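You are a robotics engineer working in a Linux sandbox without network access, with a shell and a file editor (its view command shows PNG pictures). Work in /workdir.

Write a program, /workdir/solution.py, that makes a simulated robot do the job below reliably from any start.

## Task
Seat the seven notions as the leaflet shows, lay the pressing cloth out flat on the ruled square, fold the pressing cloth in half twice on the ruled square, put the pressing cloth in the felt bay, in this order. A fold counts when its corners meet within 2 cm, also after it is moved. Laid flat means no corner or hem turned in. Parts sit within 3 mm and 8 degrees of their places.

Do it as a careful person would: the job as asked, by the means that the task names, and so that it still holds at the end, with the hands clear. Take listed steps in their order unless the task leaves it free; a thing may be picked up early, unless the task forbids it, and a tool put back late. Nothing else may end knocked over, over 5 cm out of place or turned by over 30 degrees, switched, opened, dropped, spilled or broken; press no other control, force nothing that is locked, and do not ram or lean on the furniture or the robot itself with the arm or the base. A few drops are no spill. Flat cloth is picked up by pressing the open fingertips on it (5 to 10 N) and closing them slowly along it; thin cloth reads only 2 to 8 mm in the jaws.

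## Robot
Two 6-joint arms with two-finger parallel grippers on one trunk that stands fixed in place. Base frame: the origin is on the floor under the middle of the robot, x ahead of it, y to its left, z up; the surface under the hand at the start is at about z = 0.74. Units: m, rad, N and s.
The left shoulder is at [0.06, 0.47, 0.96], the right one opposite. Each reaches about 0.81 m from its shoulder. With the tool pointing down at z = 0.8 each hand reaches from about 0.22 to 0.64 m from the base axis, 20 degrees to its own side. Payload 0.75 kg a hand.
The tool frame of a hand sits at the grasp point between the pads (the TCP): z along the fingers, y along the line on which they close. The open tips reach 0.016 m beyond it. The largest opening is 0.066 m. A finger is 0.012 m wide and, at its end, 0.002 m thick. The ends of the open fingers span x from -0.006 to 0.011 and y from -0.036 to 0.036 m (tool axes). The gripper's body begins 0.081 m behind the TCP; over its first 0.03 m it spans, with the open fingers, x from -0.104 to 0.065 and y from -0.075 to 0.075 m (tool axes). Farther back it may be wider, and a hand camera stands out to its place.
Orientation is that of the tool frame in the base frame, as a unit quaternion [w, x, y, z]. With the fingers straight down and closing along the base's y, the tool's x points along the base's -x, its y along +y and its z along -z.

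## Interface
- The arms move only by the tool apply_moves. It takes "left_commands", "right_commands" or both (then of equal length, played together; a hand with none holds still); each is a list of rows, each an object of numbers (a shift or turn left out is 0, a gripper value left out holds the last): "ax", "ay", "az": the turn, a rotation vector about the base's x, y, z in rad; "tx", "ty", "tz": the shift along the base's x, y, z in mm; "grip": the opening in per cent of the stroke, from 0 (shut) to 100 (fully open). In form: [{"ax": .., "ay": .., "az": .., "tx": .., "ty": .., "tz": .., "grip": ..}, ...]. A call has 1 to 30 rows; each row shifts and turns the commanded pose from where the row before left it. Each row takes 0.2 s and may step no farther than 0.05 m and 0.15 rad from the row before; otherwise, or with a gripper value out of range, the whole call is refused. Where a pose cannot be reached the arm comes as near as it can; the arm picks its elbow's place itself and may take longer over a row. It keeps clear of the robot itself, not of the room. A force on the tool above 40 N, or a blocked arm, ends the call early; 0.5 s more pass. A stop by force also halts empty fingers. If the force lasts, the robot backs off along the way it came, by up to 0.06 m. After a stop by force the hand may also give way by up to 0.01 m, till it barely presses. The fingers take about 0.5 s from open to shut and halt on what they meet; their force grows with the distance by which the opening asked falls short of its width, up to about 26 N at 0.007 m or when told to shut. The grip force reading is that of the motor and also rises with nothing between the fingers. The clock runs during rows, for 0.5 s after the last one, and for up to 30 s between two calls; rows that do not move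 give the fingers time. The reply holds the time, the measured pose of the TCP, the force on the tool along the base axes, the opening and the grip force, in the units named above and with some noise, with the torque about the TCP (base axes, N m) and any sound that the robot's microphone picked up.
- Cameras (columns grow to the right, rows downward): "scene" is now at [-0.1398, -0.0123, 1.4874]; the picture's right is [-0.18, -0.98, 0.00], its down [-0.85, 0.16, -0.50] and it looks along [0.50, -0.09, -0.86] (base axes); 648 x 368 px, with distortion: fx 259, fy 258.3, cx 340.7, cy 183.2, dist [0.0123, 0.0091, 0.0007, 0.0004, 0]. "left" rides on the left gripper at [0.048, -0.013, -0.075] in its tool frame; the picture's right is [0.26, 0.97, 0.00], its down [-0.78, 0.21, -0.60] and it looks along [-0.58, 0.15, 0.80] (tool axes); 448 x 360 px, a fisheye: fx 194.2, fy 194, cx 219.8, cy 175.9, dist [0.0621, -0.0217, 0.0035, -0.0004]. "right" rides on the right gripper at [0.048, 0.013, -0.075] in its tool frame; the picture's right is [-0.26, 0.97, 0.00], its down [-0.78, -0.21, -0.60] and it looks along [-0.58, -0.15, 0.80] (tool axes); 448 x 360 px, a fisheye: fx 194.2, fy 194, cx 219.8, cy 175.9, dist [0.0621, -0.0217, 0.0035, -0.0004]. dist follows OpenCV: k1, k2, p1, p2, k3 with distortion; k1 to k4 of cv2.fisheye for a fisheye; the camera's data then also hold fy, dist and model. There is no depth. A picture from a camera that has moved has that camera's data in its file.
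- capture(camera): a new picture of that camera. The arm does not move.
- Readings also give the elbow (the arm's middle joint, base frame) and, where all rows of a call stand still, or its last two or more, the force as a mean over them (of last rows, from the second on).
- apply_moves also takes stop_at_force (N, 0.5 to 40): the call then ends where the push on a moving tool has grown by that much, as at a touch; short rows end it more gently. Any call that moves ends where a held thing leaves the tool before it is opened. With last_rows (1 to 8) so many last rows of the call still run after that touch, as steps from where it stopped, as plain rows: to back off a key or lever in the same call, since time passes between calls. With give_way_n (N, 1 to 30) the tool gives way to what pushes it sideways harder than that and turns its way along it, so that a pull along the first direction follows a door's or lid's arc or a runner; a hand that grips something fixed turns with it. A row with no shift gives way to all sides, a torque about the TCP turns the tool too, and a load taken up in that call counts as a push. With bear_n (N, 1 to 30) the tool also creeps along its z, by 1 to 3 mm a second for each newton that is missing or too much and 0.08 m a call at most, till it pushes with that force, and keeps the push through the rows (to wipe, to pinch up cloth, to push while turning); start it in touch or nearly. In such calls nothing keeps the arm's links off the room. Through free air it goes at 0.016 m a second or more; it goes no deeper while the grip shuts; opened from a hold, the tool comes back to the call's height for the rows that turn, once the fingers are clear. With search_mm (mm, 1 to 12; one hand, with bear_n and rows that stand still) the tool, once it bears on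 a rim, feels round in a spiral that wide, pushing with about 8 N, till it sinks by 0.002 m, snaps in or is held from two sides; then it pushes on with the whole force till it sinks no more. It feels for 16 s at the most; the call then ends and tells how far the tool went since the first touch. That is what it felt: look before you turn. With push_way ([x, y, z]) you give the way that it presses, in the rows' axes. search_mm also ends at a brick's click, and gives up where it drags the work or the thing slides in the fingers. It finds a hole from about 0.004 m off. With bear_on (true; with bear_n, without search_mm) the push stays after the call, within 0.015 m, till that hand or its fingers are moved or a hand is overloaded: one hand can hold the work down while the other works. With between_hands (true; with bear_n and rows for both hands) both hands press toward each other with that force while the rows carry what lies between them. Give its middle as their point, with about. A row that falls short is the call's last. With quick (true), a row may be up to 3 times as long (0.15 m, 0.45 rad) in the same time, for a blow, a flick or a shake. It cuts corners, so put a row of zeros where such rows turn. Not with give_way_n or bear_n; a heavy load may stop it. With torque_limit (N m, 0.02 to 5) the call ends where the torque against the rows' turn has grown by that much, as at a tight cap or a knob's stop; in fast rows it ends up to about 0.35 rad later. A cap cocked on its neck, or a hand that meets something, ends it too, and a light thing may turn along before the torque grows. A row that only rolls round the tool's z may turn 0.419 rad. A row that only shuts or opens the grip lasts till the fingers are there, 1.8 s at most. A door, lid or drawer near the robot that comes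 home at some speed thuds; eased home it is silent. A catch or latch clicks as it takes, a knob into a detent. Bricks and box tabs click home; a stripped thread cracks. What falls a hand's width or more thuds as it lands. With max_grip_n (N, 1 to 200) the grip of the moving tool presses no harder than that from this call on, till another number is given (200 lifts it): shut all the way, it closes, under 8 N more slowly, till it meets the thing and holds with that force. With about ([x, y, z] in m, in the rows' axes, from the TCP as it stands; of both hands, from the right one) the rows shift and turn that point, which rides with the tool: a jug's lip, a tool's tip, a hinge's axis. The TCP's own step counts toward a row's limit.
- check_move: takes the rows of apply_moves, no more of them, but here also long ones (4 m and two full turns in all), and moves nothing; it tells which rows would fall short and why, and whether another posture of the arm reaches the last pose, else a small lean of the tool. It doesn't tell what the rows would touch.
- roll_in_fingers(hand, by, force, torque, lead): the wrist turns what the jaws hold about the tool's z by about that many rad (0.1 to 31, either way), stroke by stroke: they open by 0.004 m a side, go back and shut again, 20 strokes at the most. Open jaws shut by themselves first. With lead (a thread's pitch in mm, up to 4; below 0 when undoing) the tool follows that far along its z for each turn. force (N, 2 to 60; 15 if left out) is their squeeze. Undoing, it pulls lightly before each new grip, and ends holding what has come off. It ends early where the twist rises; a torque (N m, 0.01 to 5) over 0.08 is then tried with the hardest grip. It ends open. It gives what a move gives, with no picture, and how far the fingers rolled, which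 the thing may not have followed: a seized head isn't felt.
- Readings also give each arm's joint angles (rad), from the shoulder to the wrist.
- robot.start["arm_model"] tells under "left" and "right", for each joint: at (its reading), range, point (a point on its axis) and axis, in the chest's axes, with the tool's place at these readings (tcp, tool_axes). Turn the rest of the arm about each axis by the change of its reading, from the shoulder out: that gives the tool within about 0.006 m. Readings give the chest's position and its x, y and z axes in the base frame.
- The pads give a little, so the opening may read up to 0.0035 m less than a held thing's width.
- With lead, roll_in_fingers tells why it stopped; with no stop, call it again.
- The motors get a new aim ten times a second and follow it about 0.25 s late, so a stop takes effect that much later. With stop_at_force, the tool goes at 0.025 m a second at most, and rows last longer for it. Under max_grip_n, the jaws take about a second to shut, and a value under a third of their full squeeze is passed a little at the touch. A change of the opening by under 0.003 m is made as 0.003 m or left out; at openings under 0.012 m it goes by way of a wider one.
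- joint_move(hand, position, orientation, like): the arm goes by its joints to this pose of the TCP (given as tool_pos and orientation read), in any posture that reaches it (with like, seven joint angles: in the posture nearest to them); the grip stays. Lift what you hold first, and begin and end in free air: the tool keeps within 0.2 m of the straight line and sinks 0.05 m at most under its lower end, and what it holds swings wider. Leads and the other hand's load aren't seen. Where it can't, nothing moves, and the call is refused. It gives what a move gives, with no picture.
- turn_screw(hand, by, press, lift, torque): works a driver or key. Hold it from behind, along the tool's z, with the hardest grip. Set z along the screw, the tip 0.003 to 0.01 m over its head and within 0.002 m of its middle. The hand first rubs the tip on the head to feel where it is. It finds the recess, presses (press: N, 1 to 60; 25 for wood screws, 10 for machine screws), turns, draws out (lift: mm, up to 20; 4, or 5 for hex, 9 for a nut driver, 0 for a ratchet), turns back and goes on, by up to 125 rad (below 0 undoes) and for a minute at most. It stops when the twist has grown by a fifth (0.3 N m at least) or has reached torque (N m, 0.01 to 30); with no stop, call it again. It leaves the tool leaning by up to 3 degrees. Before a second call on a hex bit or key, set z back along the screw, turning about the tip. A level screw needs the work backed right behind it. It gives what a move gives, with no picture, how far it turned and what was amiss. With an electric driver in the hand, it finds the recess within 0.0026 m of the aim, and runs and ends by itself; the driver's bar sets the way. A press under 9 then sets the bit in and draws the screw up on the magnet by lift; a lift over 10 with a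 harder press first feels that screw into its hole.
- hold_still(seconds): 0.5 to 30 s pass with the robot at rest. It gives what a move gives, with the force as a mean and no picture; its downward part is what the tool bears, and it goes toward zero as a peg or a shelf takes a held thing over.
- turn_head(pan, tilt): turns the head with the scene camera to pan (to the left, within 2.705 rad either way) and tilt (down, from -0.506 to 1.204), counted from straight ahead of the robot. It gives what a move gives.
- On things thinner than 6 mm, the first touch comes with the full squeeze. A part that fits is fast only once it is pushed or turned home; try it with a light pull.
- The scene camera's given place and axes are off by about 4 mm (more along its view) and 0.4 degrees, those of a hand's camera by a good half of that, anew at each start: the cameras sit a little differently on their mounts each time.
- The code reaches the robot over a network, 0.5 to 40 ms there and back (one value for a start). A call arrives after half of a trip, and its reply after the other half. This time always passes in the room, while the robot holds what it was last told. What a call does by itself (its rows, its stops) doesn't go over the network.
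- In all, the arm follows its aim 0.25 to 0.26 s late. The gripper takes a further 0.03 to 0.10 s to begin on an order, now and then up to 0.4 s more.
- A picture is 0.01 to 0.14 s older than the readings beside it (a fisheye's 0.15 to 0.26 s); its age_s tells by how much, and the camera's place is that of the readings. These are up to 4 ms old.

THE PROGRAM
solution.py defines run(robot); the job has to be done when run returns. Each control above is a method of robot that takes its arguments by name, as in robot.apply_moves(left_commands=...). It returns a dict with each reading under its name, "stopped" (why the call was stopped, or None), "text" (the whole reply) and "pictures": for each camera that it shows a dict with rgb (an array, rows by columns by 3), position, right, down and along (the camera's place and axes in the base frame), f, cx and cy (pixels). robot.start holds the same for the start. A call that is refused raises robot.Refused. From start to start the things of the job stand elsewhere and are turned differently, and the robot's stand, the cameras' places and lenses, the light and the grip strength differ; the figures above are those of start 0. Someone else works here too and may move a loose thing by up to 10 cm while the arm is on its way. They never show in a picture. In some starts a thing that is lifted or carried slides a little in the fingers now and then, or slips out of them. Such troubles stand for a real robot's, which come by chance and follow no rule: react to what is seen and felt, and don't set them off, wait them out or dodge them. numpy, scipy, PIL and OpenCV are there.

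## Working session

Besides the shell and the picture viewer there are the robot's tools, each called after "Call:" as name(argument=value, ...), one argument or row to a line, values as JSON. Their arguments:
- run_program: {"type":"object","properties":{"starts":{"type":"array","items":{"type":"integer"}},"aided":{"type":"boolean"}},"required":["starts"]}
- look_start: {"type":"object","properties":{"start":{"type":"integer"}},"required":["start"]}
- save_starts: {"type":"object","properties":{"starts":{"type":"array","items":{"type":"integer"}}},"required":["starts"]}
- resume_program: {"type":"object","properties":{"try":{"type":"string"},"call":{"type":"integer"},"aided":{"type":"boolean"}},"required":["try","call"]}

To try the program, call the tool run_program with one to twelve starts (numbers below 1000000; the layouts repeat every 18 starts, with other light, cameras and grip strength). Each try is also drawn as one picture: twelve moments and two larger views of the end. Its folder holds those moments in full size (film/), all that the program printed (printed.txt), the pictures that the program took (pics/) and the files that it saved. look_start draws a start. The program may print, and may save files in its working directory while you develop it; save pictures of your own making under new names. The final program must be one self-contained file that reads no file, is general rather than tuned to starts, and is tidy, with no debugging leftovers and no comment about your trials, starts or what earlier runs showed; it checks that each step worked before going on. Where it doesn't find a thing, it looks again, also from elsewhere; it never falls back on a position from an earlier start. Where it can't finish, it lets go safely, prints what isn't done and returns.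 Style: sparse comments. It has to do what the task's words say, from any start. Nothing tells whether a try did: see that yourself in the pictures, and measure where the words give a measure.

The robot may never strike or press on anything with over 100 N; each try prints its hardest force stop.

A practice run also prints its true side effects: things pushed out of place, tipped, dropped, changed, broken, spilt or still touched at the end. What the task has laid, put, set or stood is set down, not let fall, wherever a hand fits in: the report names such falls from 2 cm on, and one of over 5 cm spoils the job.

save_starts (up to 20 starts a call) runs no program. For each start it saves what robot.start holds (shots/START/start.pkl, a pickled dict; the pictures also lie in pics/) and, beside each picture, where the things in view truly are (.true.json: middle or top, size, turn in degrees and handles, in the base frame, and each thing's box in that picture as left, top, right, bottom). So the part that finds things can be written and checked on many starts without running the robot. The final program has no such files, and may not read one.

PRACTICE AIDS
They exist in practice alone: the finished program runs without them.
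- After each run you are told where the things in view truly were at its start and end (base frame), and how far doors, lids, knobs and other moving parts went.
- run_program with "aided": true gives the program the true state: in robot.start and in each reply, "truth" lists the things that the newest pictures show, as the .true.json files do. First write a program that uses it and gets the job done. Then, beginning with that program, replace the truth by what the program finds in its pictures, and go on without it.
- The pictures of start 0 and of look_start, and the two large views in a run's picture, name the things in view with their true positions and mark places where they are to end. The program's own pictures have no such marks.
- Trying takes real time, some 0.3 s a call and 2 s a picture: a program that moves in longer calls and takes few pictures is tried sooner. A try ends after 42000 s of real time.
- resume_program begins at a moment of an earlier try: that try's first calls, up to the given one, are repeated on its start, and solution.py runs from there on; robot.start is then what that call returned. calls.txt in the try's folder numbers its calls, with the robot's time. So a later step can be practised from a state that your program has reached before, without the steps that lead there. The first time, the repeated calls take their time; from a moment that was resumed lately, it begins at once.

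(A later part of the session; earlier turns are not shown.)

View /workdir/view/a.png

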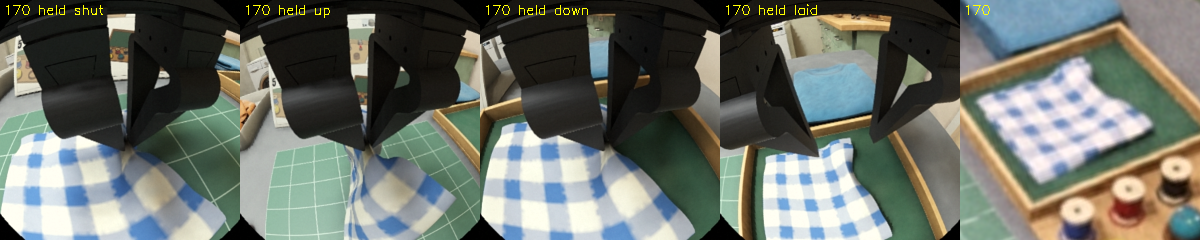

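```bash
cd /workdir && wc -l src/*.py && cat src/h_fold.py && cat src/i_job.py
```

```text
   270 src/a_geometry.py
   295 src/b_robot.py
   144 src/c_mat.py
   206 src/d_cloth_sight.py
   126 src/e_tray_sight.py
   144 src/f_notion_sight.py
   393 src/f_notions.py
   401 src/g_cloth.py
   315 src/h_fold.py
    69 src/i_job.py
  2363 total
TWO_LAYERS = 0.0005
FOUR_LAYERS = 0.003


def apart(poses, width=0.0):
    a, b = poses.values()
    return min(clearance(a, width, hand_solids(b)), clearance(b, width, hand_solids(a)))


def lengthwise(corners):
    return unit(corners[2].p + corners[3].p - corners[0].p - corners[1].p)


class Crease:
    """Pinches up both ends of the middle line, lets the halves hang together and lays them down trailing."""

    WIDTH = 0.042
    DROP = 0.138

    def __init__(self, rig, left, right):
        self.rig = rig
        self.along = unit(at_height(right - left, 0))
        self.ahead = np.cross(UP, self.along)
        self.ends = {rig.left: at_height(left, TABLE), rig.right: at_height(right, TABLE)}
        self.finish = (rig.mat([max(0.285 - rig.mat.p[0], -0.125), 0, 0]) - (left + right) / 2) @ self.ahead
        self.start = (rig.mat([0.155, 0, 0]) - (left + right) / 2) @ self.ahead
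        for least in np.arange(0.1, 0.7, 0.03):
            self.poses = {arm: self.astride(arm, least) for arm in rig.arms}
            if apart(self.poses, OPENING) > 0.02:
                break

    def astride(self, arm, least):
        inward = arm.side * self.along
        poses = [touching(self.ends[arm] + 0.016 * inward, bearing(inward), lean) for lean in np.arange(least, 0.72, 0.03)]
        return next((pose for pose in poses if arm.reaches(pose, REACH)), poses[-1])

    def at(self, x, z, back=0.0):
        poses = {}
        for arm, pose in self.poses.items():
            tip = pose([0, 0, TIP]) + self.ahead * x + UP * z - arm.side * self.along * 0.002
            yaw, lean = yaw_and_lean(pose.R)
            for more in np.arange(0, 0.5, 0.02):
                R = tool_axes(yaw, lean + (more * heading(arm.outward(tip)) + back * self.ahead)[:2])
                poses[arm] = Pose(tip - R @ [0, 0, TIP], R)
                if arm.reaches(poses[arm]):
                    break
        return poses

    def carry(self, *stations):
        poses = [self.at(*station) for station in stations]
        return self.rig.move({arm: [station[arm] for station in poses] for arm in self.poses}, 0.012)

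    def take(self):
        gather(self.rig, self.poses, self.WIDTH, 8.0)
        return self.carry((0, 0.03)) and all(map(holds_cloth, self.poses))

    def lay(self):
        rig, drop = self.rig, self.DROP
        if not self.carry((0, drop + 0.02), (self.start, drop + 0.025, 0.38)):
            return False
        rig.pause(1.0)
        path = [(0.0, drop + 0.007), (0.4, drop - 0.011), (0.55, drop - 0.027), (0.71, 0.6 * drop), (0.86, 0.33 * drop),
                (0.96, 0.018), (1.0, 0.012)]
        done = self.carry(*[(self.start + (self.finish - self.start) * t, z, np.interp(t, [0.5, 1], [0.38, 0.2])) for t, z in path])
        rig.let_go(rig.arms, 0.03, 5)
        rig.move({arm: [arm.pose.shifted(UP * z - self.ahead * 0.012) for z in (0.04, 0.1)] for arm in rig.arms}, 0.015)
        return done


def first_fold(rig, whole):
    corners = whole.sheet()
    crease = Crease(rig, (corners[0].p + corners[3].p) / 2, (corners[1].p + corners[2].p) / 2)
    hover(rig, crease.poses)
    ends = []
    for arm, guess in crease.ends.items():
        close, inward = close_map(rig, arm), arm.side * crease.along
        cloth = close if close.view.sure and close.hem_near(guess, inward) is not None else whole
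        hem = cloth.hem_near(guess, inward)
        if hem is None:
            return False
        ends.append(cloth.band_edge(hem, inward, whole.blue_side(crease.ahead)))
    crease = Crease(rig, *ends)
    rig.folded_side = -crease.ahead
    return crease.take() and crease.lay()


def turn_strip(rig, cloth):
    """Turns the once folded cloth a quarter turn under two fingertips, so that its fold lies on the left."""
    corners = cloth.sheet()
    goal = rig.mat([max(0.412 - rig.mat.p[0], -0.015), 0.04 + rig.cloth_y, 0])
    centre = at_height(np.mean([corner.p for corner in corners], 0), TABLE)
    angle = wrap(bearing(rig.mat.R[:, 0]) - bearing(corners[0].p + corners[3].p - corners[1].p - corners[2].p))
    paths = {}
    for arm, corner, middle in zip(rig.arms, corners, (0.6, 0.2)):
        spot = at_height(corner.p + np.array([0.04, 0.035]) @ corner.hems[::-arm.side], TABLE)
        paths[arm] = [fingertip(arm, centre + (goal - centre) * min(1, 1.6 * t)
                                + turn(UP * angle * t) @ (spot - centre) * (1 + 0.02 * min(1, 4 * t)),
                                arm.outward(spot) + angle * (t - middle)) for t in np.linspace(0, 1, 28)]
    rig.folded_side = rig.mat.R[:, 1]
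    return draw_along(rig, paths)


def pinch_edge(rig, spots, bite, shut, lean, load, thickness):
    """Closes on hems from outside while the finger on the cloth stays put, which keeps the layers together.

    spots gives each hand its point on the hem, the direction into the cloth and its yaw. The hand tilts by the
    thickness of the layers, so that the outer finger skims the mat, and less if that finger sticks.
    """
    def at(arm, width):
        p, inward, yaw = spots[arm]
        p = at_height(p, TABLE + thickness / 2) + inward * (bite + 0.004 * (1 - width / OPENING) - width / 2)
        tilt = turn(np.cross(inward, UP) * thickness / max(width, 0.02))
        return Pose(p - tilt @ p, tilt) * touching(p, yaw, lean)

    poses = {arm: at(arm, OPENING) for arm in spots}
    hover(rig, poses)
    for arm in spots:
        look_on_mat(rig, arm)
    if not press(rig, poses, dict.fromkeys(spots, OPENING), load):
        return False
    for _ in range(4):
        width = max(arm.width for arm in spots)
        widths = np.linspace(width, shut, int(abs(width - shut) / 0.004) + 2)[1:]
        if rig.play({arm: [at(arm, width) for width in widths] for arm in spots}, dict.fromkeys(spots, widths), load, stop_at_force=20):
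            return True
        thickness -= 0.001
    return False


def look_down(rig, p, ahead, height=0.001):
    """The cloth round p as the right camera shows it from above."""
    rig.make_way(rig.right)
    spot = at_height(p, TABLE + 0.06) - ahead * np.clip(p[0] - 0.46, 0, 0.06)
    hover(rig, {rig.right: fingertip(rig.right, spot, bearing(ahead))})
    return close_map(rig, rig.right, height)


def loose_corner(rig, p, inward, height=0.001):
    """Where the corners on the strip's right side lie, seen from close by; inward runs along the strip."""
    ahead = inward * np.sign(inward @ rig.mat.R[:, 0])
    cloth, left = look_down(rig, p, ahead, height), np.cross(UP, ahead)
    for way, along in ((left, 0.025 * inward), (inward, 0.016 * left)):
        hem = cloth.hem_near(p + along, way, 0.011)
        p = p if hem is None else hem - along
    return at_height(p, TABLE)


class Page:
    """Takes the near end of the strip from both sides, with a finger under it, and turns it onto the far end."""

    LEANS = {"left": 1.0, "right": 1.08}
    SHUT_LEAN = 0.82
    FROM_END = 0.017
    ENTRY = [(0.003, 0.003), (0.009, 0.003), (0.009, 0.008), (0.018, 0.0035)]
    ARCH = 0.024

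    def __init__(self, rig, ahead):
        self.rig, self.ahead = rig, ahead
        self.inward = {arm: arm.side * np.cross(ahead, UP) for arm in rig.arms}

    def leaning(self, arm, tip, lean, width=0.0, page=0.0, swing=0.0):
        """The pose with the lower fingertip at tip, rolled over by the angle page and swung ahead."""
        R = turn(UP * arm.side * swing) @ tool_axes(bearing(self.ahead) + arm.side * page, lean * self.inward[arm][:2])
        return Pose(tip + R[:, 1] * np.sign(R[2, 1]) * width / 2 - R @ [0, 0, TIP], R)

    def raise_end(self, near):
        """Arches the end, which then stays clear of the mat."""
        rig = self.rig
        spots = {arm: (near[arm] + 0.014 * way, self.ahead, bearing(way)) for arm, way in self.inward.items()}
        pinch_edge(rig, spots, 0.057, self.ARCH, 0.55, 4.0, TWO_LAYERS)
        rig.move({arm: arm.pose.shifted(UP * 0.004) for arm in rig.arms}, 0.004)
        rig.let_go(rig.arms, self.ARCH + 0.02, 2)
        lift(rig, *rig.arms)

    def take(self, near):
        rig, near = self.rig, {arm: p + 0.014 * self.ahead for arm, p in near.items()}

        def at(depth, z, width=OPENING):
            return {arm: self.leaning(arm, near[arm] + self.FROM_END * self.ahead + depth * way + UP * z,
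                                      np.interp(width, [0.01, OPENING], [self.SHUT_LEAN, self.LEANS[arm.name]]), width)
                    for arm, way in self.inward.items()}

        hover(rig, at(-0.02, 0))
        for arm, way in self.inward.items():
            tip = close_map(rig, arm).outermost(near[arm], unit(2 * self.ahead + way), 0.04)
            if tip is None:
                return False
            near[arm] = at_height(tip - 0.003 * way, TABLE)
        rig.move(at(-0.016, 0.009), 0.02)
        rig.settle(at(-0.01, 0.0035), 0.001)
        for depth, z in self.ENTRY:
            rig.move(at(depth, z), 0.003)
        rig.settle(at(depth, z), 0.003)
        widths = np.linspace(OPENING, 0, 15)[1:]
        poses = [at(depth, z + (OPENING - width) * 0.1, width) for width in widths]
        rig.play({arm: [pose[arm] for pose in poses] for arm in rig.arms}, dict.fromkeys(rig.arms, widths))
        rig.grip(dict.fromkeys(rig.arms, 0.0))
        return True

    def is_held(self):
        """Whether each hand has two flat layers, neither fewer nor a bunch."""
        return all(0.0016 < arm.width < 0.004 for arm in self.rig.arms)

    def give_up(self):
        rig = self.rig
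        rig.let_go(rig.arms, 0.016, 2)
        rig.move({arm: [arm.pose.shifted(UP * z - way * out) for out, z in ((0.035, 0.004), (0.04, 0.07))]
                  for arm, way in self.inward.items()}, 0.008)

    def landing(self, before, near, far):
        """Draws the strip taut, which tells where it is held, and gives the points at which the fingertips must land."""
        rig, ahead = self.rig, self.ahead
        pulled, ends = {}, {}
        for arm, way in self.inward.items():
            tip = at_height(tip_of(arm), TABLE + 0.009)
            pulled[arm] = self.leaning(arm, tip - ahead * min((tip - near[arm]) @ ahead - 0.008, tip[0] - 0.27), self.SHUT_LEAN)
        rig.move(pulled, 0.004)
        rig.pause()
        after = ClothMap(rig.scene(), rig.mat, free=rig.free)
        for arm, way in self.inward.items():
            tip, shift = at_height(tip_of(arm), TABLE), after.shift_since(before, far[arm] + 0.03 * (way - ahead))
            hem = after.hem_near(tip + 0.06 * ahead - 0.015 * way, way)
            depth = 0.015 if hem is None else np.clip((tip - hem) @ way - 0.004, 0.01, 0.02)
            overhang = np.clip(CLOTH - 0.002 - (far[arm] + shift - tip) @ ahead, 0.008, 0.035)
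            ends[arm] = far[arm] + shift + depth * way - ahead * (overhang - 0.004)
        return ends

    def arc(self, arm, end, swing, roll):
        start, pages = at_height(tip_of(arm), TABLE) + 0.002 * self.inward[arm], np.linspace(0, np.pi, 50)[1:]
        return [self.leaning(arm, start + (end - start) * t + UP * (0.012 * (1 - t) + 0.088 * np.sin(page)),
                             self.SHUT_LEAN + 0.13 * t + 0.3 * np.sin(page), 0, roll * page / np.pi, swing * t ** 2)
                for page, t in zip(pages, (1 - np.cos(pages)) / 2)]

    def turn_onto(self, ends):
        rig, paths, releases = self.rig, {}, {}
        widths = np.linspace(0, 0.016, 4)[1:]
        excess = length(ends[rig.left] - ends[rig.right]) - length(tip_of(rig.left) - tip_of(rig.right)) + 0.004
        for arm, share, height in zip(rig.arms, (0.85, 0.15), (0.018, 0.013)):
            end = ends[arm] + share * max(excess, 0) * self.inward[arm] + UP * height
            swing = next((swing for swing in np.arange(0, 0.8, 0.05)
                          if arm.reaches(self.leaning(arm, end, 0.95, 0, np.pi, swing), REACH)), 0.8)
            q = arm.q
            for pose in self.arc(arm, end, swing, np.pi)[::4]:
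                q = arm.solve(pose, q)
            roll = np.pi - max(0, abs(q[-1]) + 0.12 - arm.limits[-1, 1])
            paths[arm] = self.arc(arm, end, swing, roll)
            releases[arm] = [self.leaning(arm, end, 0.95, width, roll, swing) for width in widths]
        done = rig.play(paths) and all(map(holds_cloth, rig.arms))
        rig.settle({arm: path[-1] for arm, path in paths.items()}, 0.002, 2)
        rig.play(releases, dict.fromkeys(rig.arms, widths))
        rig.let_go(rig.arms, widths[-1], 1)
        rig.move({arm: [path[-1].shifted(shift) for shift in (0.03 * back + UP * 0.003, 0.04 * back + UP * 0.08)]
                  for arm, path in releases.items() for back in [-unit(at_height(arm.pose.R[:, 2], 0))]}, 0.008)
        rig.play({arm: [arm.true(arm.q * [1, 1, 1, 1, 1, 1 - t]) for t in np.linspace(0, 0.8, 18)] for arm in rig.arms})
        return done


def second_fold(rig, cloth):
    corners = cloth.sheet()
    ahead = lengthwise(corners)
    page = Page(rig, ahead)
    far = {rig.left: at_height(corners[3].p, TABLE), rig.right: loose_corner(rig, corners[2].p, -ahead)}
    near = {rig.left: at_height(corners[0].p, TABLE), rig.right: loose_corner(rig, corners[1].p, ahead)}
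    page.raise_end(near)
    if not page.take(near):
        return False
    ends = page.landing(cloth, near, far)
    if page.is_held():
        return page.turn_onto(ends)
    page.give_up()
    return False


def draw_taut(rig, cloth):
    """Holds the folded cloth down at its closed corner and strokes the layers toward the loose one."""
    def at(arm, p):
        R = tool_axes(0.0, [0.15, -0.55 * arm.side])
        return Pose(at_height(p, TABLE + 0.004) - R @ [0, 0, TIP], R)

    closed, loose = (corner.p for corner in cloth.sheet()[::2])
    way, done = unit(loose - closed), True
    starts = {rig.left: at(rig.left, closed + 0.03 * way), rig.right: at(rig.right, loose - 0.06 * way)}
    hover(rig, starts, 0.0)
    for arm, load in zip(rig.arms, (7.0, 2.0)):
        done = done and press(rig, {arm: starts[arm]}, {arm: 0.0}, load)
    if done:
        rig.play({rig.right: [at(rig.right, loose - d * way) for d in np.arange(0.056, 0.018, -0.004)]}, loads=2.0)
    lift(rig, *rig.arms)


def take_folded(rig, cloth):
    """Pinches up all four layers of the loose side, near their corners."""
    arm, corners = rig.right, cloth.sheet()
    ahead = unit(corners[2].p - corners[1].p)
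    inward = np.cross(UP, ahead)
    hem = look_down(rig, corners[1].p + 0.09 * ahead, ahead).hem_near(corners[1].p + 0.095 * ahead, inward)
    if hem is None:
        return False
    pinch_edge(rig, {arm: (hem, inward, bearing(ahead))}, 0.061, 0.0, 0.25, 8.0, FOUR_LAYERS)
    rig.grip({arm: 0.0})
    route = [arm.pose.shifted(UP * 0.03), arm.pose.shifted(UP * 0.19 + 0.02 * inward - 0.03 * ahead)]
    return 0.0033 < arm.width < 0.012 and rig.move({arm: route}, 0.012) and arm.width > 0.0033


def lay_in_bay(rig):
    def at(y, z):
        R = tool_axes(bearing(rig.tray.R[:, 0]), [0.1, 0])
        return Pose(rig.tray(BAY + [0.03, y, z]) - R @ [0, 0, TIP], R)

    arm = rig.right
    rig.move({arm: [at(0.1, 0.2), at(0.1, 0.15)]}, 0.018)
    rig.pause(1.0)
    rig.move({arm: [at(0.1 - 0.128 * t, z) for t, z in ((0.3, 0.118), (0.5, 0.098), (0.7, 0.065), (0.88, 0.03), (1, 0.008))]}, 0.01)
    rig.let_go([arm], 0.045, 5)
    lift(rig, arm, by=0.08)
WHOLE, STRIP, TURNED_STRIP, QUARTER = (1, 1), (1, 0.5), (0.5, 1), (0.5, 0.5)


def lies_as(cloth, shape):
    """Whether the cloth is a rectangle with these parts of its width across and along the ruled square."""
    corners = cloth.sheet()
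    return (corners is not None and 0.88 < cloth.area / (np.prod(shape) * CLOTH ** 2) < 1.1
            and np.abs(sides_of(corners) - CLOTH * np.array(shape * 2)).max() < 0.028)


def reshape(rig, cloth, step, before, after):
    """The cloth once the step has given it its new shape; None if it has lost the old one instead."""
    for _ in range(3):
        if cloth is None or not lies_as(cloth, before):
            break
        if not step(rig, cloth):
            put_down(rig)
        cloth = survey(rig)
        if lies_as(cloth, after):
            return cloth
    return None


def spread_and_fold(rig):
    cloth = smooth(rig) if hang_and_lay(rig) else None
    cloth = reshape(rig, cloth, first_fold, WHOLE, STRIP)
    cloth = reshape(rig, cloth, turn_strip, STRIP, TURNED_STRIP)
    return reshape(rig, cloth, second_fold, TURNED_STRIP, QUARTER)


def stow(rig, cloth, notions):
    for _ in range(3):
        if cloth.sheet() is None:
            break
        draw_taut(rig, cloth)
        find_tray(rig, notions)
        cloth = survey(rig)
        if not lies_as(cloth, QUARTER):
            continue
        if take_folded(rig, cloth):
            lay_in_bay(rig)
            find_tray(rig, notions)
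            checks = find_checks(survey(rig).view, rig.mat)
            return checks is not None and (np.abs(rig.tray.local(checks) - BAY)[:, :2] < BAY_SIZE / 2).all()
        put_down(rig)
        cloth = survey(rig)
    return False


def run(robot):
    rig, left_to_do = Rig(robot), "seating the notions, folding the cloth and stowing it"
    try:
        rig.park(*rig.arms)
        calibrate_scene(rig)
        for arm in rig.arms[::-1]:
            rig.make_way(arm)
            calibrate_arm(rig, arm)
        notions = seat_notions(rig)
        left_to_do = "folding the cloth and stowing it"
        make_room(rig, notions)
        for _ in range(12):
            cloth = spread_and_fold(rig)
            if cloth is not None and stow(rig, cloth, notions):
                return
        raise Failed("no attempt left the cloth folded in the bay")
    except (Failed, robot.Refused) as trouble:
        put_down(rig)
        rig.park(*rig.arms)
        print(f"Not done: {left_to_do} ({trouble}).")
```

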